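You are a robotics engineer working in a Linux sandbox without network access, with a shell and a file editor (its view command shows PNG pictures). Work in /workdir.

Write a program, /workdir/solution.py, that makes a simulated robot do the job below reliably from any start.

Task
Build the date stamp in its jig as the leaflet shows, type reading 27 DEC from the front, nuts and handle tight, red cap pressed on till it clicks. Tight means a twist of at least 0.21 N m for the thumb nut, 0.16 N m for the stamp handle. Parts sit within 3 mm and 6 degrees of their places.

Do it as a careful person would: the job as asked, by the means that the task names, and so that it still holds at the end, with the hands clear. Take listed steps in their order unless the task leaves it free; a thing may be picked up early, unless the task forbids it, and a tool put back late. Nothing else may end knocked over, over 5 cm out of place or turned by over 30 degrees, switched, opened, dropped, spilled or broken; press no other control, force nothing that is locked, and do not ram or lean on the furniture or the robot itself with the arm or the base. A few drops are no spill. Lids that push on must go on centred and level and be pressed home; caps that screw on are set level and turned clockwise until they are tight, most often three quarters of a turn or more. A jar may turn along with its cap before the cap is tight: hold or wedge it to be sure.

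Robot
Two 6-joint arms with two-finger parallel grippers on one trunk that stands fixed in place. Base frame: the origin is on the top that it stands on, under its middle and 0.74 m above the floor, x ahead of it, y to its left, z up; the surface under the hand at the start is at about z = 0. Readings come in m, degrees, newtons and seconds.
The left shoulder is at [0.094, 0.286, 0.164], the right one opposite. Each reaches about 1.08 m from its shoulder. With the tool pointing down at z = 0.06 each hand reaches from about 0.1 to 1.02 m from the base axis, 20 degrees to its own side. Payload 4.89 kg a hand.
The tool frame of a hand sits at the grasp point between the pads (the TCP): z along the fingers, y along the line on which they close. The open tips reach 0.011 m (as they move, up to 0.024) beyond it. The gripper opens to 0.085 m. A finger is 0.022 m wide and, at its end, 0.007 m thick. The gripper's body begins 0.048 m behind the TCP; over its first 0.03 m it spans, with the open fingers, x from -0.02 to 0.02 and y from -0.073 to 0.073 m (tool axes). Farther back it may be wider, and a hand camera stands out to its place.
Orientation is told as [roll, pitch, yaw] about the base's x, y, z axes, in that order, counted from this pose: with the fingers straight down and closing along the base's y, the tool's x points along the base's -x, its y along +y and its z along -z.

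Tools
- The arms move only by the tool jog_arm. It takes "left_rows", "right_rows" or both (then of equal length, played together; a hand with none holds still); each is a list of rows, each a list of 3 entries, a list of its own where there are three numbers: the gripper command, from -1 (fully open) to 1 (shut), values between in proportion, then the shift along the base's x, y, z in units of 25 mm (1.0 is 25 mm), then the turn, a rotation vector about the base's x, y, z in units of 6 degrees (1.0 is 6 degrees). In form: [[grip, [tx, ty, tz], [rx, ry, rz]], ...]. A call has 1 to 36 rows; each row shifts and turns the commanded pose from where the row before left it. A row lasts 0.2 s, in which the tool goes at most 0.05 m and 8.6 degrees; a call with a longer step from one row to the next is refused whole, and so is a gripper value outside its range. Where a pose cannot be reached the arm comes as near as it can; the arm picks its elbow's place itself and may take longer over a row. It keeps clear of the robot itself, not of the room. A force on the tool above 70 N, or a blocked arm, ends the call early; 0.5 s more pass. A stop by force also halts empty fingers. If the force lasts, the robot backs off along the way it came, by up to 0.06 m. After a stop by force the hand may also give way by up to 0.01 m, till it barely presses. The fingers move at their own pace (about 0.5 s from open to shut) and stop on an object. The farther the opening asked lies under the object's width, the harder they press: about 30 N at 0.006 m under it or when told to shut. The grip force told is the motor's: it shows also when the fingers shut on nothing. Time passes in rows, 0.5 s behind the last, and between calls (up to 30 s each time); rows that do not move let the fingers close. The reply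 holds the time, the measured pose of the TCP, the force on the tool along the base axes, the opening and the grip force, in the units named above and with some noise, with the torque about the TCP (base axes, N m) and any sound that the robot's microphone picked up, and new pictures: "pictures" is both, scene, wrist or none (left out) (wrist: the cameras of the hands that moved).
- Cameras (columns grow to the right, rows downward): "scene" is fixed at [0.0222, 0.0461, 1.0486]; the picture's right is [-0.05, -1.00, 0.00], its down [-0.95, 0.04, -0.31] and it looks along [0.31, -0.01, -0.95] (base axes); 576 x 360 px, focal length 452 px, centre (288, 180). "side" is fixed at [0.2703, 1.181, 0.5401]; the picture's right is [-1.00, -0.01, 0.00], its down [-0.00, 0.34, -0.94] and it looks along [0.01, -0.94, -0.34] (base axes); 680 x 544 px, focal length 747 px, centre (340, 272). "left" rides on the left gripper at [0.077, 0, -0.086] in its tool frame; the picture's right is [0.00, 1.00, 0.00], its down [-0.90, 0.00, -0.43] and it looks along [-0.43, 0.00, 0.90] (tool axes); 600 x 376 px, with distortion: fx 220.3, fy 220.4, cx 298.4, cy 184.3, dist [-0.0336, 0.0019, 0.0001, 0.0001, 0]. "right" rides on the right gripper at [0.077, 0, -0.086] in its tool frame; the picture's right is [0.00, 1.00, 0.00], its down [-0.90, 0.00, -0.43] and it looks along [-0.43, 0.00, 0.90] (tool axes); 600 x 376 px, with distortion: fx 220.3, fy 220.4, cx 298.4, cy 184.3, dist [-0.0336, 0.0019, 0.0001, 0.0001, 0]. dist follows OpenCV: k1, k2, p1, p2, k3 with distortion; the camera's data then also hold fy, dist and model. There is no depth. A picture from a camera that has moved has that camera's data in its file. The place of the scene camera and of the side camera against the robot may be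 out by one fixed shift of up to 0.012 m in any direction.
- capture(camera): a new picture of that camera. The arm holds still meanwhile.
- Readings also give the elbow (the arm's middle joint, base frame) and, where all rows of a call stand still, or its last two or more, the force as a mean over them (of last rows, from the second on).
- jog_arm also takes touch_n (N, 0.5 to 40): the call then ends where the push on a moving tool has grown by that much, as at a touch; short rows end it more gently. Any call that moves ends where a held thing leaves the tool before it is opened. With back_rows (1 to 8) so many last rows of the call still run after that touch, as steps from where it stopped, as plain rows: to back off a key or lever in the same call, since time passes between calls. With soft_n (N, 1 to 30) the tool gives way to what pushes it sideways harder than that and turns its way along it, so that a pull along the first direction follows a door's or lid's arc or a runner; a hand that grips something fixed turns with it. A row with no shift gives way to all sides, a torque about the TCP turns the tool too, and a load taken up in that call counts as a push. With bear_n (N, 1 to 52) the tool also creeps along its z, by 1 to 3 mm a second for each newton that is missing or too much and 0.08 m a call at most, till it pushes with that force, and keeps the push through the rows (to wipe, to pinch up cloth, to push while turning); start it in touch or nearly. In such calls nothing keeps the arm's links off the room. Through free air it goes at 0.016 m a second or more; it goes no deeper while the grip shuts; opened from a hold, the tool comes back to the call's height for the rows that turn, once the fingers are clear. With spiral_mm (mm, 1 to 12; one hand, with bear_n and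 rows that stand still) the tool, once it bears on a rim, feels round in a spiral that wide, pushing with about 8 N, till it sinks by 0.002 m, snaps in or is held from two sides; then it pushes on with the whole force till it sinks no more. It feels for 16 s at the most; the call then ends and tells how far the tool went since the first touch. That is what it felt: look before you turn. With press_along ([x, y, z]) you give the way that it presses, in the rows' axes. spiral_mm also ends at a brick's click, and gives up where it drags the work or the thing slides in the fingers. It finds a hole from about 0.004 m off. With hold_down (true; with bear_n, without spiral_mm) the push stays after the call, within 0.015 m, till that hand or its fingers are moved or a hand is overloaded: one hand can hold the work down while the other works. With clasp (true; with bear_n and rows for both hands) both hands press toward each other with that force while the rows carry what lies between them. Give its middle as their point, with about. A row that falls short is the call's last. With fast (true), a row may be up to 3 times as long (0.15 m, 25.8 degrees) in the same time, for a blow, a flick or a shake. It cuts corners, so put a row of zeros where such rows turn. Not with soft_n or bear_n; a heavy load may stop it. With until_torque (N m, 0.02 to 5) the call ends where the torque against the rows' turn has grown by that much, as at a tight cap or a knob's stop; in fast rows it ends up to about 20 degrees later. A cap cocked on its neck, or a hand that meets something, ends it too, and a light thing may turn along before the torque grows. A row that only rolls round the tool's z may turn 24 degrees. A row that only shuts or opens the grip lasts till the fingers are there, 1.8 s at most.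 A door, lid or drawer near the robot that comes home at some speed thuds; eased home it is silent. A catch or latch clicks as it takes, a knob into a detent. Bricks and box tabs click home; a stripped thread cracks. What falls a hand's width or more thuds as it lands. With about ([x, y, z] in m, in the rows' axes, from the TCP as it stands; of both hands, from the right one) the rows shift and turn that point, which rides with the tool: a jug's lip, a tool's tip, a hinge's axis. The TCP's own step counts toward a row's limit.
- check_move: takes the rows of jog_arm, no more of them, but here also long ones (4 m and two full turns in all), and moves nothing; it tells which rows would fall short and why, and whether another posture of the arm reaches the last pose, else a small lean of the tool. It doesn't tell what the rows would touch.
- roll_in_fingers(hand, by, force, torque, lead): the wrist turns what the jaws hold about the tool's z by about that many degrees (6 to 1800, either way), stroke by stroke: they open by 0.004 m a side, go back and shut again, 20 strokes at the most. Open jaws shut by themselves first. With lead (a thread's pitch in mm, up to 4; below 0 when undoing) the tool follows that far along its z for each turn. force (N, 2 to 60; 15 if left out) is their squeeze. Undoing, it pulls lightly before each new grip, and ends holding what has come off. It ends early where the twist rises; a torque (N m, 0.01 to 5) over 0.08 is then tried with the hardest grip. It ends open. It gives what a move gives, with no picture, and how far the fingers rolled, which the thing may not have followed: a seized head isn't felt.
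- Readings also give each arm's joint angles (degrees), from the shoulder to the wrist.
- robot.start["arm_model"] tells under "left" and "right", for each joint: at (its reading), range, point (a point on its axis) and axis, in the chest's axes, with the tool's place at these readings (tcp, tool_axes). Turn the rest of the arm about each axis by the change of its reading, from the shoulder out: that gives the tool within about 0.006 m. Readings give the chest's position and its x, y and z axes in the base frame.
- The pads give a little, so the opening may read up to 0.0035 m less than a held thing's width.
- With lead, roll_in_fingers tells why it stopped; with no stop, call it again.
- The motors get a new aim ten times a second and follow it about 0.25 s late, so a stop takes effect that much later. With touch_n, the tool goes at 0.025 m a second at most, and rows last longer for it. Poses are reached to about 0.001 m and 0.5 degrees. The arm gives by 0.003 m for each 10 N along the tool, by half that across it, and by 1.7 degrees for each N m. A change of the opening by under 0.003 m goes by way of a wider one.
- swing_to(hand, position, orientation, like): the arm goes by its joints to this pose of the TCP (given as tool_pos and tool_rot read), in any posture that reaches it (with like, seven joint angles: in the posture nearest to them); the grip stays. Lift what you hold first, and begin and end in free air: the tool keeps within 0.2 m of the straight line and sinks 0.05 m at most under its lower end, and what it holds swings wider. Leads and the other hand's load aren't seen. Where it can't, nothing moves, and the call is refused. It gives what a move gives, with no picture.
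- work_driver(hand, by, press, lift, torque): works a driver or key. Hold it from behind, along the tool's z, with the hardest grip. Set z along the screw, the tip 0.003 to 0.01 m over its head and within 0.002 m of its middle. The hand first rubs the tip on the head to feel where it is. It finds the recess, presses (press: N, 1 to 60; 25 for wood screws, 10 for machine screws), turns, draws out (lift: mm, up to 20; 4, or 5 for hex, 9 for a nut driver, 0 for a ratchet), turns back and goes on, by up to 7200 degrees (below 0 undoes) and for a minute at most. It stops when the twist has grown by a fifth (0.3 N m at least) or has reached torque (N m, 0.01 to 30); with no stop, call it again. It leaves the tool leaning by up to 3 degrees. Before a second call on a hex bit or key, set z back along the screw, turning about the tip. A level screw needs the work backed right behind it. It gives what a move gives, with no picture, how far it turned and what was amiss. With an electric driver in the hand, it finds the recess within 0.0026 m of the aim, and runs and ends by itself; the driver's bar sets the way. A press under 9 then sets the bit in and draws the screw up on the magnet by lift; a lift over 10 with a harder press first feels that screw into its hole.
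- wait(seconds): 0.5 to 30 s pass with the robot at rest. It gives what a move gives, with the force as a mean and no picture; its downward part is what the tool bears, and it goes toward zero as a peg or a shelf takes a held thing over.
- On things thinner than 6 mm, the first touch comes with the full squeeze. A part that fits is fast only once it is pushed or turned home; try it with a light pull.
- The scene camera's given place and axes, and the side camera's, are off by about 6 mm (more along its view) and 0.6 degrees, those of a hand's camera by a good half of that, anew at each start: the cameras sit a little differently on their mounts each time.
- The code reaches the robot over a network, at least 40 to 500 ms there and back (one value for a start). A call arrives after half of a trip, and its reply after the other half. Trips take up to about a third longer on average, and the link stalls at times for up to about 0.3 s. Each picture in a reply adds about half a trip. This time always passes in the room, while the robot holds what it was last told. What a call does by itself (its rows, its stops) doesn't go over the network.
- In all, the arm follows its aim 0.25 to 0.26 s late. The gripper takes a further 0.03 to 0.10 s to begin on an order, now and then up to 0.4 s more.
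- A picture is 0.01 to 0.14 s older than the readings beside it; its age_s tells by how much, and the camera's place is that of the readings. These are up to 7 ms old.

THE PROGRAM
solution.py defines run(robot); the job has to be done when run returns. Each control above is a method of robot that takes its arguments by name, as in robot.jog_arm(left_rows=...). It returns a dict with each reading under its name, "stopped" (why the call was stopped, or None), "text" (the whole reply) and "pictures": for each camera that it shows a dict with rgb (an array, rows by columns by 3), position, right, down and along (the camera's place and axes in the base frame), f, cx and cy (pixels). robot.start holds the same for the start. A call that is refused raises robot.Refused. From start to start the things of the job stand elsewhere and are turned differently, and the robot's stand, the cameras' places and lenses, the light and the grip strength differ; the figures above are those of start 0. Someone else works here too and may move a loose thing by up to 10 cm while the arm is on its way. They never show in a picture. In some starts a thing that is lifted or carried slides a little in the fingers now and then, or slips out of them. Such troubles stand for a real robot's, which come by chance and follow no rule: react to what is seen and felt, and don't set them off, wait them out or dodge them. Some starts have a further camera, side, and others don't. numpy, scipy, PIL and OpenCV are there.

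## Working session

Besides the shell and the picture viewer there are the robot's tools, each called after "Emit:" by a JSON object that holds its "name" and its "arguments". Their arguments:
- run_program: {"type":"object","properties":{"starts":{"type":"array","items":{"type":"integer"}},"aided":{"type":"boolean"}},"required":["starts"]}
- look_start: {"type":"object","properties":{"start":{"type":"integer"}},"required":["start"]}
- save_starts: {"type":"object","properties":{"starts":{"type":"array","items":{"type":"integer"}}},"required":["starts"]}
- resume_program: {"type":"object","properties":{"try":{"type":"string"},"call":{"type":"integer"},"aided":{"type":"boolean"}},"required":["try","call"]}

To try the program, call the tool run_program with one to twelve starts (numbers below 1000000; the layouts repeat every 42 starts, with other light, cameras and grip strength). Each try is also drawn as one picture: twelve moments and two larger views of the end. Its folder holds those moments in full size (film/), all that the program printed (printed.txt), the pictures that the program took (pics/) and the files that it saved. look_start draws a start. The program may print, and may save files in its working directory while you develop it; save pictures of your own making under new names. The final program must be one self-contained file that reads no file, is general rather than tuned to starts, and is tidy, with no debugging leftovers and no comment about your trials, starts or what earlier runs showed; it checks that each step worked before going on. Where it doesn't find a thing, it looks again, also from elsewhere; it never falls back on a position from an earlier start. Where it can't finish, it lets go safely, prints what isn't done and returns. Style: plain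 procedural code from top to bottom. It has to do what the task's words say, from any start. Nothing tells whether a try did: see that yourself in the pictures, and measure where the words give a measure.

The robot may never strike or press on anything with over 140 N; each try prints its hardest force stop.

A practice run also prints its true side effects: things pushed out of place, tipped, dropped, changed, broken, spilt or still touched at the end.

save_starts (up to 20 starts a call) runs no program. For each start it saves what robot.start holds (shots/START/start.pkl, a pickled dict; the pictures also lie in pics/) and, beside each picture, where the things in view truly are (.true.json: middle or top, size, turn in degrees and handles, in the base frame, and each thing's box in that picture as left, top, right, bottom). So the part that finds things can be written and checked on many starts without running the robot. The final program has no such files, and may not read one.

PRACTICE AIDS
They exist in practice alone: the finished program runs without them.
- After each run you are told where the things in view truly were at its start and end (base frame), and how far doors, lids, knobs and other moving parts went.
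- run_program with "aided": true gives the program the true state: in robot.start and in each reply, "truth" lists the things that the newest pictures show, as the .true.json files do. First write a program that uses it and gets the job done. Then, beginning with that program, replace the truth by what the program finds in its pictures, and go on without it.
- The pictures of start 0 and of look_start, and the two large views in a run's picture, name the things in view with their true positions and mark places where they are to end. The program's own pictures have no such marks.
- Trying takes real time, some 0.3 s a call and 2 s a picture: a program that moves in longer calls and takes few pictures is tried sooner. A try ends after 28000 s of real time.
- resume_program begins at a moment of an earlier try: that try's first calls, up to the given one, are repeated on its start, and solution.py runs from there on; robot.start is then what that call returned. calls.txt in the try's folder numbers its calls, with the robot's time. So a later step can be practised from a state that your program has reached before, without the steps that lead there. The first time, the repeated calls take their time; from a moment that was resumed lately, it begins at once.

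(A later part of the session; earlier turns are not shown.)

```bash
cd /workdir; cat src/p50_fit.py src/p55_signs.py src/p57_lie.py
```

```text
# ---------------------------------------------------------------------------
# Fitting a shape's edges to pictures.
# ---------------------------------------------------------------------------

def in_the_way(view, things, place, radius):
    """Those things that may hide something of that radius at a place."""
    eye = camera(view)[:3, 3]
    return [item for item in things if item["shape"]["pieces"]
            and distance_to_link(middle_of(item)[None], eye, place) < item["shape"]["radius"] + radius]


def seen_edges(view, form, T, screens):
    """A shape's edge points that a view shows: their places, their spots in the picture, the way across
    each edge there (outward, on the outline), their lengths in pixels, and which are on the outline."""
    eye = camera(view)[:3, 3]
    local_eye = carry(inverse(T), eye)
    rays = unit(local_eye - form["points"])
    facing1, facing2 = (rays * form["face1"]).sum(1), (rays * form["face2"]).sum(1)
    outline = np.minimum(facing1, facing2) < 0.08
    index = np.flatnonzero((np.maximum(facing1, facing2) > 0.08) & (outline | ~form["smooth"]))
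    index = index[~hidden(form["pieces"], form["points"][index], local_eye)]
    for item in screens:
        into = inverse(item["pose"])
        points = carry(into @ T, form["points"][index])
        index = index[~hidden(item["shape"]["pieces"], points, carry(into, eye), 1.2)]
    offsets = np.stack([0 * form["along"], form["along"] / 2, (form["face1"] + form["face2"]) / 2])[:, index]
    places = carry(T, form["points"][index] + offsets)
    spots, further, outer = project(view, places)
    across = unit(further - spots)[:, ::-1] * (1, -1)
    across *= np.where((across * (outer - spots)).sum(1, keepdims=True) < 0, -1, 1)
    keep = in_view(view, spots)
    length = 2 * np.linalg.norm(further - spots, axis=1) * form["share"][index]
    return places[0][keep], spots[keep], across[keep], length[keep], outline[index][keep]


def tone_and_colour(view, colour):
    if view.get("colour") != colour:
        view["colour"], view["layers"] = colour, np.dstack([view["tone"], likeness(view["tint"], colour)])
    return view["layers"]


def support(view, colour, spots, across, outline, span):
    """From 0 to about 1, how well the picture bears out an edge at each spot."""
    outer, inner = (sample(tone_and_colour(view, colour), spots + side * span * across) for side in (1, -1))
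    contrast = np.sqrt(((outer[..., :3] - inner[..., :3]) ** 2).sum(-1))
    contrast /= contrast + 12
    return np.where(outline, 0.7 * contrast + 0.45 * inner[..., 3] - 0.2 * outer[..., 3], 1.3 * contrast - 0.25)


def judge(views, item, things):
    """The evidence for a thing at its pose, the mean support that its edges find, and their length."""
    total = length = 0.0
    for view in views:
        screens = in_the_way(view, things, middle_of(item), item["shape"]["radius"])
        _, spots, across, lengths, outline = seen_edges(view, item["shape"], item["pose"], screens)
        if outline.any():
            lengths = lengths * (outline | (cKDTree(spots[outline]).query(spots)[0] > 2.5))
        total += lengths @ support(view, COLOUR_OF[item["kind"]], spots, across, outline, 1.3)
        length += lengths.sum()
    return {"evidence": total - 0.4 * length, "support": total / (length + 5), "length": length}


def edge_misses(view, item, things, reach):
    """Looks across each seen edge for the real one. Gives the edge's places, how far off the real one is
    (pixels), how that changes as the place moves, and how sure it is."""
    screens = in_the_way(view, things, middle_of(item), item["shape"]["radius"])
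    places, spots, across, lengths, outline = seen_edges(view, item["shape"], item["pose"], screens)
    steps = np.arange(-reach - 1, reach + 1.01, 0.25)
    profile = sample(tone_and_colour(view, COLOUR_OF[item["kind"]]), spots[:, None] + across[:, None] * steps[:, None])
    change = profile[:, 6:] - profile[:, :-6]
    strength, steps = np.linalg.norm(change[..., :3], axis=2), steps[3:-3]
    peak = (strength[:, 1:-1] >= strength[:, :-2]) & (strength[:, 1:-1] > strength[:, 2:])
    coloured_within = (profile[:, :-6, 3] + 0.6) * np.where(change[..., 3] > 0.25, 0.5, 1)
    merit = peak * np.sqrt(strength[:, 1:-1]) * np.exp(-(steps[1:-1] / reach) ** 2)
    merit *= np.where(outline[:, None], coloured_within[:, 1:-1], 1)
    best, row = merit.argmax(1) + 1, np.arange(len(spots))
    before, at, after = (strength[row, best + k] for k in (-1, 0, 1))
    misses = steps[best] + 0.25 * np.clip((before - after) / (2 * (before - 2 * at + after) - 1e-6), -1, 1)
    slopes = ((project(view, places + 0.1 * np.eye(3)[:, None]) - spots) * across).sum(2).T / 0.1
    weights = np.clip((at - 3) / 15, 0, 1) * (merit.max(1) > 0) * np.sqrt(lengths)
    return places, misses, slopes, weights


def levers(places, slopes, centre):
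    """How the misses change with a shift (mm) and a turn (degrees) about a centre."""
    return np.hstack([slopes, np.radians(np.cross(places - centre, slopes))])


def robust_step(J, misses, weights, reach, stiffness, pull):
    """The least-squares step that heeds stray edges little; springs of some stiffness pull toward a guess."""
    step = np.zeros(J.shape[1])
    for _ in range(6):
        w = weights / (1 + ((misses - J @ step) / (0.3 * reach)) ** 2)
        step = np.linalg.solve(J.T @ (J * w[:, None]) + stiffness, J.T @ (w * misses) + stiffness @ pull)
    return step


def nudged(T, step, centre):
    return pose(centre + step[:3], step[3:]) @ shifted(T, -centre)


LOOSE = np.diag([0.01, 0.01, 0.01, 0.004, 0.004, 0.004])
LEVEL = np.diag([0.01, 0.01, 0.01, 1e6, 1e6, 0.004])
STANDING = np.diag([0.01, 0.01, 1e6, 1e6, 1e6, 0.004])
FIRM = np.diag([8.0, 8.0, 1e6, 1e6, 1e6, 8.0])


def refine(views, item, things, stiffness=LOOSE, reaches=(4, 3, 2, 1.5, 1.5)):
    """The thing, moved to where its edges meet those in the pictures."""
    guess, item = item, dict(item)
    for reach in reaches:
        found = [edge_misses(view, item, things, reach) for view in views]
        places, misses, slopes, weights = (np.concatenate(column) for column in zip(*found))
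        centre = middle_of(item)
        pull = np.concatenate([middle_of(guess) - centre, turn_between(item["pose"], guess["pose"])])
        step = robust_step(levers(places, slopes, centre), misses, weights, reach, stiffness, pull)
        item["pose"] = nudged(item["pose"], step, centre)
    return dict(item, **judge(views, item, things))


def scan(views, kind, things, place, turns, spans, count=2):
    """The most promising poses for a thing with its middle near a place, turned in one of the given ways."""
    form = SHAPES[kind]
    shifts = np.stack(np.meshgrid(*[np.linspace(-s, s, 2 * int(np.ceil(s / 2.6)) + 1) for s in spans]), -1).reshape(-1, 3)
    looks = [(view, project(view, place + shifts) - project(view, place),
              in_the_way(view, things, place, form["radius"]),
              np.clip(1.6 * view["focal"][0] / np.linalg.norm(camera(view)[:3, 3] - place), 1.3, 2.5)) for view in views]
    found = []
    for turn in turns:
        T = shifted(turn, place - carry(turn, form["middle"]))
        sunk = np.maximum(0, -2 - shifts[:, 2] - carry(T, form["corners"])[:, 2].min())
        evidence = -10 * len(views) * sunk
        for view, slides, screens, span in looks:
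            _, spots, across, lengths, outline = (a[::2] for a in seen_edges(view, form, T, screens))
            evidence += (support(view, COLOUR_OF[kind], spots + slides[:, None], across, outline, span) - 0.4) @ lengths
        found.append((evidence.max(), shifted(T, shifts[evidence.argmax()])))
    return [thing(kind, T) for _, T in sorted(found, key=lambda pair: -pair[0])[:count]]


def calibrate(job, views):
    """Finds how the cameras sit on the hands, together with the places of what stands still on the table."""
    standing = [item for item in job["things"] if item["kind"] in ("jig", "frame", "case", "board")]
    hands = list(SIDES)
    mount_spring = np.diag([0.06, 0.06, 0.06, 6.0, 6.0, 6.0])
    stiffness = block_diag(*[mount_spring] * len(hands), *[STANDING] * len(standing))
    for reach in (7, 5, 4, 3, 2, 1.5, 1.5):
        rows, all_misses, all_weights = [], [], []
        for view in views:
            C, first = camera(view), 6 * hands.index(view["hand"])
            for k, item in enumerate(standing, len(hands)):
                places, misses, slopes, weights = edge_misses(view, item, others(job, item), reach)
                J = np.zeros((len(misses), len(stiffness)))
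                J[:, 6 * k:6 * k + 6] = levers(places, slopes, middle_of(item))
                J[:, first:first + 6] = -levers(places, slopes, C[:3, 3]) @ block_diag(C[:3, :3], C[:3, :3])
                rows.append(J)
                all_misses.append(misses)
                all_weights.append(weights)
        pull = np.zeros((len(stiffness) // 6, 6))
        pull[:len(hands)] = [[*-job["mount"][hand][:3, 3], *turn_between(job["mount"][hand], np.eye(4))] for hand in hands]
        steps = robust_step(np.vstack(rows), np.concatenate(all_misses), np.concatenate(all_weights), reach,
                            stiffness, pull.ravel()).reshape(-1, 6)
        for hand, step in zip(hands, steps):
            job["mount"][hand] = job["mount"][hand] @ pose(step[:3], step[3:])
        for item, step in zip(standing, steps[len(hands):]):
            item["pose"] = nudged(item["pose"], step, middle_of(item))
    return np.median(np.abs(np.concatenate(all_misses)))


# ---------------------------------------------------------------------------
# Reading the sign on a type block.
# ---------------------------------------------------------------------------

# The signs as strokes of a pen, in mm from the middle of the block's top.
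SIGNS = {
    "1": [[(-4.3, 4.3), (0.1, 6.8), (0.1, -6.5)], [(-4.5, -6.6), (4.6, -6.6)]],
    "2": [[(-4, 4), (-2.6, 6.1), (0, 6.8), (2.6, 6), (3.6, 3.6), (2.4, 1), (-2, -3), (-4, -6.5), (4.4, -6.5)]],
    "5": [[(3.8, 6.5), (-3.2, 6.5), (-3.8, 0.6), (0.6, 1.6), (3.2, 0.4), (4.2, -2.4), (3.2, -5.4), (0, -6.7),
           (-2.8, -6), (-4.2, -4.4)]],
    "7": [[(-4.3, 6.4), (4.2, 6.4), (1.2, 1.4), (-0.6, -2.6), (-1.4, -6.6)]],
    "C": [[(5.4, 3.8), (3.4, 6), (0, 6.7), (-3.2, 5.8), (-5.4, 3), (-5.8, 0), (-5.4, -3), (-3.2, -5.8), (0, -6.7),
           (3.4, -6), (5.6, -3.6)]],
    "D": [[(-5.2, -6.5), (-5.2, 6.5), (0.6, 6.5), (3.8, 5), (5.6, 2), (5.6, -2), (3.8, -5), (0.6, -6.5), (-5.2, -6.5)]],
    "E": [[(5.4, 6.5), (-4.8, 6.5), (-4.8, -6.5), (5.6, -6.5)], [(-4.8, 0.1), (4.6, 0.1)]],
    "N": [[(-5.2, -6.6), (-5.2, 6.6), (5.2, -6.6), (5.2, 6.6)]],
}
# The faces that bear the sign: the sign's middle, its right and its up, and its size.
SIGN_FACES = [((0, 0, 40), (1, 0, 0), (0, 1, 0), 1.0), ((0, -12, 29.9), (1, 0, 0), (0, 0, 1), 0.97),
              ((0, 12, 29.5), (-1, 0, 0), (0, 0, 1), 0.57)]


@lru_cache
def drawn_sign(sign, size, blur):
    """The sign, dark on light, on 16 x 17 mm at two pixels a mm."""
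    canvas = np.full((240, 240), 255, np.uint8)
    strokes = [np.round(119.5 + 10 * size * np.array(stroke) * (1, -1)).astype(np.int32) for stroke in SIGNS[sign]]
    cv2.polylines(canvas, strokes, False, 0, int(24 * size))
    soft = cv2.GaussianBlur(canvas.astype(np.float32), (0, 0), 10 * blur)
    return cv2.resize(soft, (48, 48), interpolation=cv2.INTER_AREA)[7:41, 8:40]


def sign_matches(views, T, things):
    """How well each sign matches what the pictures show on a block at the pose T."""
    across, up = np.meshgrid(np.arange(-8.75, 8.8, 0.5), np.arange(9.25, -9.3, -0.5))
    matches, total = np.zeros(len(SIGNS)), 0.0
    for view in views:
        eye = camera(view)[:3, 3]
        for middle, right, top, size in SIGN_FACES:
            points = carry(T, middle + across[..., None] * right + up[..., None] * top)
            corners, centre = points[::9, ::7].reshape(-1, 3), carry(T, middle)
            facing = unit(eye - centre) @ T[:3, :3] @ np.cross(right, top)
            if facing < 0.25 or not in_view(view, project(view, corners)).all():
                continue
            if any(hidden(item["shape"]["pieces"], carry(inverse(item["pose"]), corners),
                          carry(inverse(item["pose"]), eye), 1.2).mean() > 0.15
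                   for item in in_the_way(view, things, centre, 12)):
                continue
            grain = np.linalg.norm(eye - centre) / view["focal"][0] / np.sqrt(facing)
            face = sample(view["tone"], project(view, points))[..., 0].copy()
            weight = (size / grain) ** 2
            total += weight
            matches += [weight * cv2.matchTemplate(face, drawn_sign(sign, size, round(4 * grain) / 5 + 0.1),
                                                   cv2.TM_CCOEFF_NORMED).max() for sign in SIGNS]
    return matches / (total + 0.1)


def read_sign(views, item, things):
    """The block with its sign, and with its front toward its -y. A clear sign adds to the evidence for it."""
    poses = [item["pose"] @ pose(turn=UP * spin) for spin in (0, 90, 180, 270)]
    matches = np.array([sign_matches(views, T, things) for T in poses])
    way, which = np.unravel_index(matches.argmax(), matches.shape)
    item = dict(item, pose=poses[way])
    if way % 2:
        item = refine(views, item, things, LEVEL, (3, 2, 1.5))
    best, second = np.sort(matches.ravel())[:-3:-1]
    bonus = 0.3 * (best - 0.8)
    return dict(item, sign=list(SIGNS)[which], match=best, lead=best - second, matches=dict(zip(SIGNS, matches.max(0))),
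                support=item["support"] + bonus, evidence=item["evidence"] + bonus * item["length"])


# ---------------------------------------------------------------------------
# How a part lies.
# ---------------------------------------------------------------------------

def tipped(tilts, spins=(0,)):
    """Turns that spin a thing about its own axis and tip it over by each tilt, toward so many headings."""
    return [pose(turn=UP * yaw) @ pose(turn=(tilt, 0, 0)) @ pose(turn=UP * spin)
            for tilt, count in tilts for yaw in np.arange(count) * 360 / count for spin in spins]


# The ways in which each part may lie, the likelier ones first.
WAYS_TO_LIE = {
    "block": [tipped([(0, 1)], range(0, 180, 12)),
              tipped([(90, 24)], (0, 90)) + tipped([(180, 1)], range(0, 180, 15)),
              tipped([(25, 6), (50, 10), (70, 12), (115, 12), (150, 6)], (0, 45, 90, 135))],
    "nut": [tipped([(0, 1), (20, 6), (48, 10), (180, 1)]), tipped([(70, 12), (92, 12), (125, 10), (160, 6)])],
    "cap": [tipped([(0, 1), (22, 6), (50, 10), (180, 1)]), tipped([(90, 16), (130, 10), (158, 6)])],
    "handle": [tipped([(0, 1), (12, 8)]), tipped([(30, 12), (55, 20), (82, 30), (98, 30), (125, 20), (180, 1)])],
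}
GOOD_SUPPORT = {"block": 0.62, "plate": 0.55, "nut": 0.62, "handle": 0.52, "cap": 0.62}
LEAST_SUPPORT = 0.46


def above_flat_ground(item, things):
    """How high a part is over its ground; None where the ground is uneven and might prop it up."""
    corners = carry(item["pose"], item["shape"]["corners"])
    rim = corners + 2 * unit((corners - middle_of(item)) * (1, 1, 0))
    rim[:, 2] = corners[:, 2].min() + 6
    heights = gaps(things, rim) - 6
    return heights.mean() if np.ptp(heights) < 1.5 and abs(heights.mean()) < 4.5 else None


def aligned(T, axis, onto, centre):
    """The pose, turned about a centre by the least that brings an axis onto another."""
    return nudged(T, np.concatenate([np.zeros(3), unit(np.cross(axis, onto)) * angle(axis, onto)]), centre)


def levelled(views, item, things):
    """The part set square to the table, if it must be so or if the pictures allow it as well as its tilt."""
    axes = item["pose"][:3, :3].T if item["kind"] == "block" else item["pose"][:3, 2:3].T
    axis = max(np.vstack([axes, -axes]), key=lambda a: a[2])
    if angle(axis, UP) > {"plate": 3, "nut": 30, "handle": 30}.get(item["kind"], 60):
        return item
    level = refine(views, dict(item, pose=aligned(item["pose"], axis, UP, middle_of(item))), things, LEVEL, (4, 3, 2, 1.5))
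    height = above_flat_ground(level, things)
    if height is not None:
        return refine(views, dict(level, pose=shifted(level["pose"], -height * UP)), things, STANDING, (2, 1.5))
    return level if level["evidence"] > 0.9 * item["evidence"] else item


def fitted(views, guess, things):
    """The part as the pictures show it, starting from a guess. A fit that floats or is sunk counts for less."""
    item = levelled(views, refine(views, guess, things), things)
    aloft = gaps(things, carry(item["pose"], item["shape"]["points"])).min()
    if aloft > 3 or (aloft < -3.5 and item["kind"] in ("nut", "cap")):
        item.update(support=item["support"] - 0.08, evidence=item["evidence"] - 0.08 * item["length"])
    return read_sign(views, item, things) if item["kind"] == "block" else item


def locate(views, kind, things, places, ways, spans):
    """The best fit for a part near some places. Less likely ones are tried while the fit is not good enough."""
    fits = []
    for turns in ways:
        for place in places:
            fits += [fitted(views, guess, things) for guess in scan(views, kind, things, place, turns, spans)]
            best = max(fits, key=lambda item: item["evidence"])
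            if best["support"] > GOOD_SUPPORT[kind]:
                return best
            if best["support"] < LEAST_SUPPORT - 0.05:
                break
    return best
```

```bash
cd /workdir; cat src/p60_find.py src/p70_look.py
```

```text
# ---------------------------------------------------------------------------
# Finding everything on the table.
# ---------------------------------------------------------------------------

def best_oblong(image, step, wide, deep, yaws):
    """Where a map best shows an oblong with nothing round it: the match, the cell and the yaw."""
    half = int((np.hypot(wide, deep) / 2 + 16) / step)
    cells = np.stack(np.meshgrid(*[np.arange(-half, half + 1) * step] * 2, indexing="ij"), -1)
    best = (-np.inf, None, None)
    for yaw in yaws:
        outside = np.maximum(np.abs(cells @ heading(yaw)[:2]) - wide / 2, np.abs(cells @ heading(yaw + 90)[:2]) - deep / 2)
        inner, border = np.clip(0.5 - outside / step, 0, 1) * (outside > -22), (outside > step / 2) & (outside < 14)
        match = cv2.filter2D(image, -1, (inner / inner.sum() - 0.8 * border / border.sum()).astype(np.float32))
        if match.max() > best[0]:
            best = (match.max(), np.unravel_index(match.argmax(), match.shape), yaw)
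    return best


def find_table(job, views):
    """The table's side edges; the right one runs along a wall."""
    grid = table_grid(job, 0, 4)
    grid = grid[(grid[:, 0, 0] > 90) & (grid[:, 0, 0] < 400)]
    share = np.percentile(votes(views, grid, ["table"])[0], 85, axis=0) > 0.5
    runs = ndimage.label(ndimage.binary_closing(share, np.ones(15)))[0]
    span = grid[0, runs == np.bincount(runs[runs > 0]).argmax(), 1]
    job["table"].update(right=float(span.min()), left=float(span.max()))


def find_fixture(job, views, kind, wide, deep, height):
    grid = table_grid(job, height, 3)
    image = votes(views, grid, [COLOUR_OF[kind]] + ["cream"] * (kind == "case")).sum(0).astype(np.float32)
    image *= gaps(job["things"], grid.reshape(-1, 3) * (1, 1, 0) + 5 * UP).reshape(image.shape) > 4
    if kind == "leaflet":
        image = cv2.morphologyEx(image, cv2.MORPH_CLOSE, np.ones((5, 5)))
        image *= 1 - np.roll(image, int(deep / 3), 0)
    match, cell, yaw = best_oblong(image, 3, wide, deep, np.arange(-135, -44, 2.0))
    T = pose(grid[cell] * (1, 1, 0), UP * yaw)
    if kind == "leaflet":
        T = T @ pose((0, (193 - deep) / 2, 0))
    return [refine(views, thing(kind, T), [], STANDING, (3, 2, 1.5))] if match > 0.25 else []


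def find_shirt(job, views):
    """The cloth, as the cloud of the points that all views show green."""
    grid = np.stack([table_grid(job, z, 8) for z in range(4, 165, 10)])
    blobs = ndimage.label(votes(views, grid, ["green"], 1.5)[0] > 0.72)[0]
    if not blobs.any():
        return []
    cloud = grid[blobs == np.bincount(blobs[blobs > 0]).argmax()]
    middle = cloud.mean(0)
    return [thing("shirt", np.eye(4), {"pieces": [], "cloud": cKDTree(cloud), "middle": middle,
                                       "radius": np.linalg.norm(cloud - middle, axis=1).max()})]


def find_surroundings(job, views):
    """The table, the jig with its frame, and what else is not a part. The stamp is kept as far as it is built."""
    job["things"] = [item for item in job["things"] if item["fitted"]]
    if not job["things"]:
        find_table(job, views)
        for jig in find_fixture(job, views, "jig", 240, 84, 28):
            job["things"] = [dict(thing(kind, jig["pose"]), fitted=True) for kind in ("jig", "frame")]
    for kind, wide, deep, height in (("board", 230, 120, 8), ("case", 160, 110, 26), ("leaflet", 420, 18, 0)):
        job["things"] += find_fixture(job, views, kind, wide, deep, height)
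    for leaflet in all_of(job, "leaflet"):
        job["table"]["back"] = carry(leaflet["pose"], leaflet["shape"]["corners"])[:, 0].max() + 10
    job["things"] += find_shirt(job, views)


def best_views(views, place, count=6):
    """The views that show a place from nearest and most from above."""
    showing = [view for view in views if in_view(view, project(view, place + ring(12, 0, 4))).all()]
    rays = [camera(view)[:3, 3] - place for view in showing]
    return [showing[k] for k in np.argsort([np.linalg.norm(ray) / max(unit(ray)[2], 0.1) ** 2 for ray in rays])[:count]]


def open_ground(job, grid):
    """Which points are clear of the wall, the robot's feet and the leaflet, whose pictures show the parts too."""
    x, y, table = grid[..., 0], grid[..., 1], job["table"]
    clear = (np.hypot(x, y) > 60) & (x > 45) & (y > table["right"] + 12) & (y < table["left"] - 25)
    for shoulder in job["shoulder"].values():
        clear &= np.linalg.norm(grid[..., :2] - shoulder[:2], axis=-1) > 80
    for leaflet in all_of(job, "leaflet"):
        clear &= distance_to(leaflet["shape"], leaflet["pose"], grid.reshape(-1, 3)).reshape(clear.shape) > 8
    return clear


def colour_peaks(job, views, kind, heights, near=None):
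    """Places where the views agree on a part's colour, the clearest first."""
    grid = np.stack([table_grid(job, z, 4) for z in heights])
    if near is not None:
        grid = grid[:, np.abs(grid[0, :, 0, 0] - near[0]) < 130][:, :, np.abs(grid[0, 0, :, 1] - near[1]) < 130]
    vote = ndimage.gaussian_filter(votes(views, grid, [COLOUR_OF[kind]])[0], (0.6, 1.5, 1.5), mode="nearest")
    peaks = (vote == ndimage.maximum_filter(vote, (len(heights), 7, 7))) & (vote > 0.2)
    places = grid[peaks][np.argsort(-vote[peaks])].astype(float)
    return places[open_ground(job, places)]


def edge_map(views, grid):
    """The edges that the views agree on at the points of a grid, as the squares of their slopes along x and y."""
    total, count = np.zeros(grid.shape, np.float32), np.ones(grid.shape[:2] + (1,), np.float32)
    for view in views:
        spots = project(view, grid)
        seen = cv2.erode(in_view(view, spots).view(np.uint8), np.ones((3, 3), np.uint8))[..., None]
        dx, dy = np.gradient(sample(view["tone"], spots)[..., 0])
        total += seen * np.dstack([dx * dx, 2 * dx * dy, dy * dy]) / (dx * dx + dy * dy + 16)[..., None]
        count += seen
    return total / count


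def best_strip(job, views, height):
    """The place and yaw of the clearest strip of steel, of the plate's size, at a height."""
    grid = table_grid(job, height, 3)
    edges, steel = edge_map(views, grid), votes(views, grid, ["steel"])[0].astype(np.float32) * open_ground(job, grid)
    for frame in all_of(job, "frame") if height < 50 else ():
        steel *= (np.abs(carry(inverse(frame["pose"]), grid)[..., :2]) > (100, 30)).any(-1)
    cells = np.stack(np.meshgrid(*[np.arange(-105, 106, 3)] * 2, indexing="ij"), -1)
    best = (-np.inf, None, None)
    for yaw in np.arange(0, 180, 2.5):
        x, y, _ = heading(yaw)
        u, v = cells @ (x, y), cells @ (-y, x)
        lengthwise, crosswise = edges @ np.float32([y * y, -x * y, x * x]), edges @ np.float32([x * x, x * y, y * y])
        one_side, other_side, ends, inside = (cv2.filter2D(image, -1, np.float32(mask / mask.sum())) for image, mask in (
            (lengthwise, np.exp(-((v - 14) / 2.5) ** 2) * (abs(u) < 92)),
            (lengthwise, np.exp(-((v + 14) / 2.5) ** 2) * (abs(u) < 92)),
            (crosswise, np.exp(-((abs(u) - 95) / 3) ** 2) * (abs(v) < 13)), (steel, (abs(u) < 92) & (abs(v) < 12))))
        match = (np.minimum(one_side, other_side) + 0.4 * ends) * np.sqrt(np.maximum(inside, 0))
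        if match.max() > best[0]:
            best = (match.max(), grid[np.unravel_index(match.argmax(), match.shape)].astype(float), yaw)
    return best[1:]


def plate_turns(yaw):
    return [pose(turn=UP * (yaw + more)) @ pose(turn=(0, pitch, 0)) for more in (-2, 0, 2) for pitch in range(-20, 21, 4)]


def find_plate(job, views, things):
    """The best fit for the plate, at whatever height it lies."""
    fits = []
    for height in (8, 18, 30, 44, 62):
        place, yaw = best_strip(job, views, height)
        fits.append(locate(best_views(views, place) or views, "plate", things, [place + 2.5 * UP],
                           [plate_turns(yaw)], (5, 5, 7)))
        if fits[-1]["support"] > GOOD_SUPPORT["plate"]:
            break
    return max(fits, key=lambda item: item["support"])


def overlaps(item, things):
    """Whether a part would lie within another."""
    core = carry(item["pose"], [piece["corners"].mean(0) for piece in item["shape"]["pieces"]])
    return any(distance_to(other["shape"], other["pose"], core).min() < 1.5 for other in things
               if other["kind"] in PARTS)


HEIGHTS = {"handle": range(12, 85, 8), "cap": range(6, 50, 6), "nut": range(8, 70, 6), "block": range(10, 72, 6)}


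def find_parts(job, views, kind, count, things, near=None):
    """Up to so many parts of a kind, other than those among the known things."""
    if kind == "plate":
        return [item for item in [find_plate(job, views, things)] if item["support"] > LEAST_SUPPORT]
    found = []
    for place in colour_peaks(job, views, kind, HEIGHTS[kind], near)[:count + 10]:
        known = things + found
        showing = best_views(views, place)
        if len(showing) < 2 or gaps([item for item in known if item["kind"] in PARTS], place[None])[0] < 3:
            continue
        spans = (6, 6, 14) if kind == "handle" else (5, 5, 10) if kind == "block" else (5, 5, 5)
        ray = unit(sum(unit(camera(view)[:3, 3] - place) for view in showing))
        places = [place - UP * (spans[2] - 5) + ray * rise * spans[2] for rise in (0, -1.6, 1.6)]
        item = locate(showing, kind, known, places, WAYS_TO_LIE[kind][:2 if near is None else 3], spans)
        if item["support"] > LEAST_SUPPORT and not overlaps(item, known):
            found.append(item)
        if sum(item["support"] > GOOD_SUPPORT[kind] for item in found) == count:
            break
    return sorted(found, key=lambda item: -item["support"])[:count]


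# ---------------------------------------------------------------------------
# Looking about.
# ---------------------------------------------------------------------------

# Places and pitches of the left tool from which its camera sees the table; the right one's are their mirror images.
LOOKOUTS = [((390, 400, 330), 0), ((340, 400, 262), 25), ((340, 210, 262), 25), ((330, 20, 262), 25),
            ((370, 130, 295), 0), ((435, 260, 315), 25)]


def look_round(job):
    """Views of the whole table from both hands; after the first round, from somewhat elsewhere."""
    views, stray = [], bool(job["grey"])
    for hand, side in SIDES.items():
        for (x, y, z), pitch in LOOKOUTS:
            aside, up, yaw = stray * job["chance"].uniform((-70, 0, -25), (70, 25, 25))
            if travel(job, hand, tool_at((x, side * y + aside, z + up), yaw, pitch)):
                views.append(take_view(job, hand))
    if not job["grey"]:
        find_grey(job, views)
    return [balance(job, view) for view in views]


def stations(job, hand, place, T, offset):
    """Tool poses with a place at an offset in the tool's frame, or farther; the first are turned like T."""
    yaw = np.degrees(np.arctan2(-T[0, 1], T[1, 1]))
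    outward = np.cross(unit((place - job["shoulder"][hand]) * (1, 1, 0)), UP)
    upright = [tool_at((0, 0, 0), yaw + more) for more in (0, 40, -40, 90, -90, 180)]
    turns = [T] + upright + [pose(turn=30 * outward) @ turn for turn in upright]
    for farther in (0, 40, 90):
        for turn in turns:
            yield shifted(turn, place - carry(turn, np.add(offset, (0, 0, farther))))


def look_at(job, hand, place, T, size=20.0, asides=(65, -65)):
    """Views from several sides of something of a size at a place, with the tool turned like T if it can be."""
    views = []
    for aside in asides:
        offset = (20 + 0.25 * size, aside, 85 + 0.7 * size)
        roomy = (station for station in stations(job, hand, place, T, offset)
                 if room(job, hand, [station], jaw_width(job, hand), job["things"]) > FREE_AIR)
        if any(travel(job, hand, station) for station in islice(roomy, 3)):
            views.append(take_view(job, hand))
            T = tool(job, hand)
    return views


def look_closely(job, hand, item, T):
    """Views of a part from two sides, by the given hand or, where that cannot get there, by the other."""
    views = look_at(job, hand, middle_of(item), T, item["shape"]["radius"])
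    if len(views) < 2:
        hand = other_hand(hand)
        views += look_at(job, hand, middle_of(item), tool(job, hand), item["shape"]["radius"])
    return views


def nearer_hand(place):
    return "left" if place[1] > 0 else "right"


def survey(job):
    """Finds the jig and everything round it. The first time, it also learns how the cameras sit."""
    known = bool(all_of(job, "jig"))
    for _ in range(3):
        views = look_round(job)
        find_surroundings(job, views)
        if all_of(job, "jig"):
            break
    else:
        raise Stuck("the jig is not in sight")
    if not known:
        jig = all_of(job, "jig")[0]
        for hand in reversed(SIDES):
            for yaw, aside in ((-90, 30), (0, 0), (90, -30)):
                place = carry(jig["pose"], (-45 * np.sign(yaw), 0, FRAME_TOP))
                views += look_at(job, hand, place, tool_at(place, yaw), 50, [aside])
        calibrate(job, views)
    for kind in PARTS:
        job["things"] += find_parts(job, views, kind, PARTS[kind] - len(all_of(job, kind)), job["things"])


def search_near(job, kind, place):
    """Looks from high up for parts of a kind that have got elsewhere near a place."""
    place, hand = place * (1, 1, 0), nearer_hand(place)
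    views = look_at(job, hand, place, tool_at(place), 200, (90, 0, -90))
    job["things"] += find_parts(job, views, kind, PARTS[kind] - len(all_of(job, kind)), job["things"], place)


def sight(job, item, views):
    """Fits a part anew, in whatever way it lies, to views from close by."""
    kind, things = item["kind"], others(job, item)
    yaw = np.degrees(np.arctan2(item["pose"][1, 0], item["pose"][0, 0]))
    ways = [plate_turns(yaw)] if kind == "plate" else WAYS_TO_LIE[kind]
    if len(views) > 1:
        fits = [fitted(views, item, things), locate(views, kind, things, [middle_of(item)], ways, (7, 7, 7))]
        best = max(fits, key=lambda fit: fit["evidence"] * (1.03 if fit is fits[0] else 1))
        if best["support"] > LEAST_SUPPORT and not overlaps(best, things):
            return item.update(best)
    raise Lost(f"the {kind} is not where it was")


def confirm(job, item, views):
    """Fits a part to the views once more, and makes sure that the newest shows it unmoved."""
    things = others(job, item)
    fit = fitted(views, item, things)
    newest = refine(views[-1:], fit, things, STANDING, (5, 3, 2, 1.5))
    if newest["support"] < LEAST_SUPPORT - 0.04 or np.linalg.norm(middle_of(newest) - middle_of(fit)) > 2.5:
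        raise Lost(f"the {item['kind']} has moved")
    if item["kind"] in ROUND:
        fit["pose"] = pose_from_axes(fit["pose"][:3, 3], item["pose"][:3, 1], fit["pose"][:3, 2])
    item.update(fit)


def check_load(job, hand, view):
    """Finds from a hand's own view whether its load has slid along the fingers."""
    item, T = job["held"][hand], tool(job, hand)
    views, axes = [dict(view, free=free_of(view, finger_boxes(view["width"])[:1]))], block_diag(T[:3, :3], T[:3, :3])
    sliding = axes @ np.diag([1e6, 2, 0.02, 1e6, 1e6, 1e6]) @ axes.T
    fits = [refine(views, dict(item, pose=shifted(item["pose"], slide * T[:3, 2])), others(job, item), sliding, (3, 2, 1.5))
            for slide in range(-6, 13, 3)]
    slide = (middle_of(max(fits, key=lambda fit: fit["evidence"])) - middle_of(item)) @ T[:3, 2]
    if abs(slide) > 2:
        item["in_hand"] = shifted(item["in_hand"], slide * UP)
        follow_load(job, hand)
```

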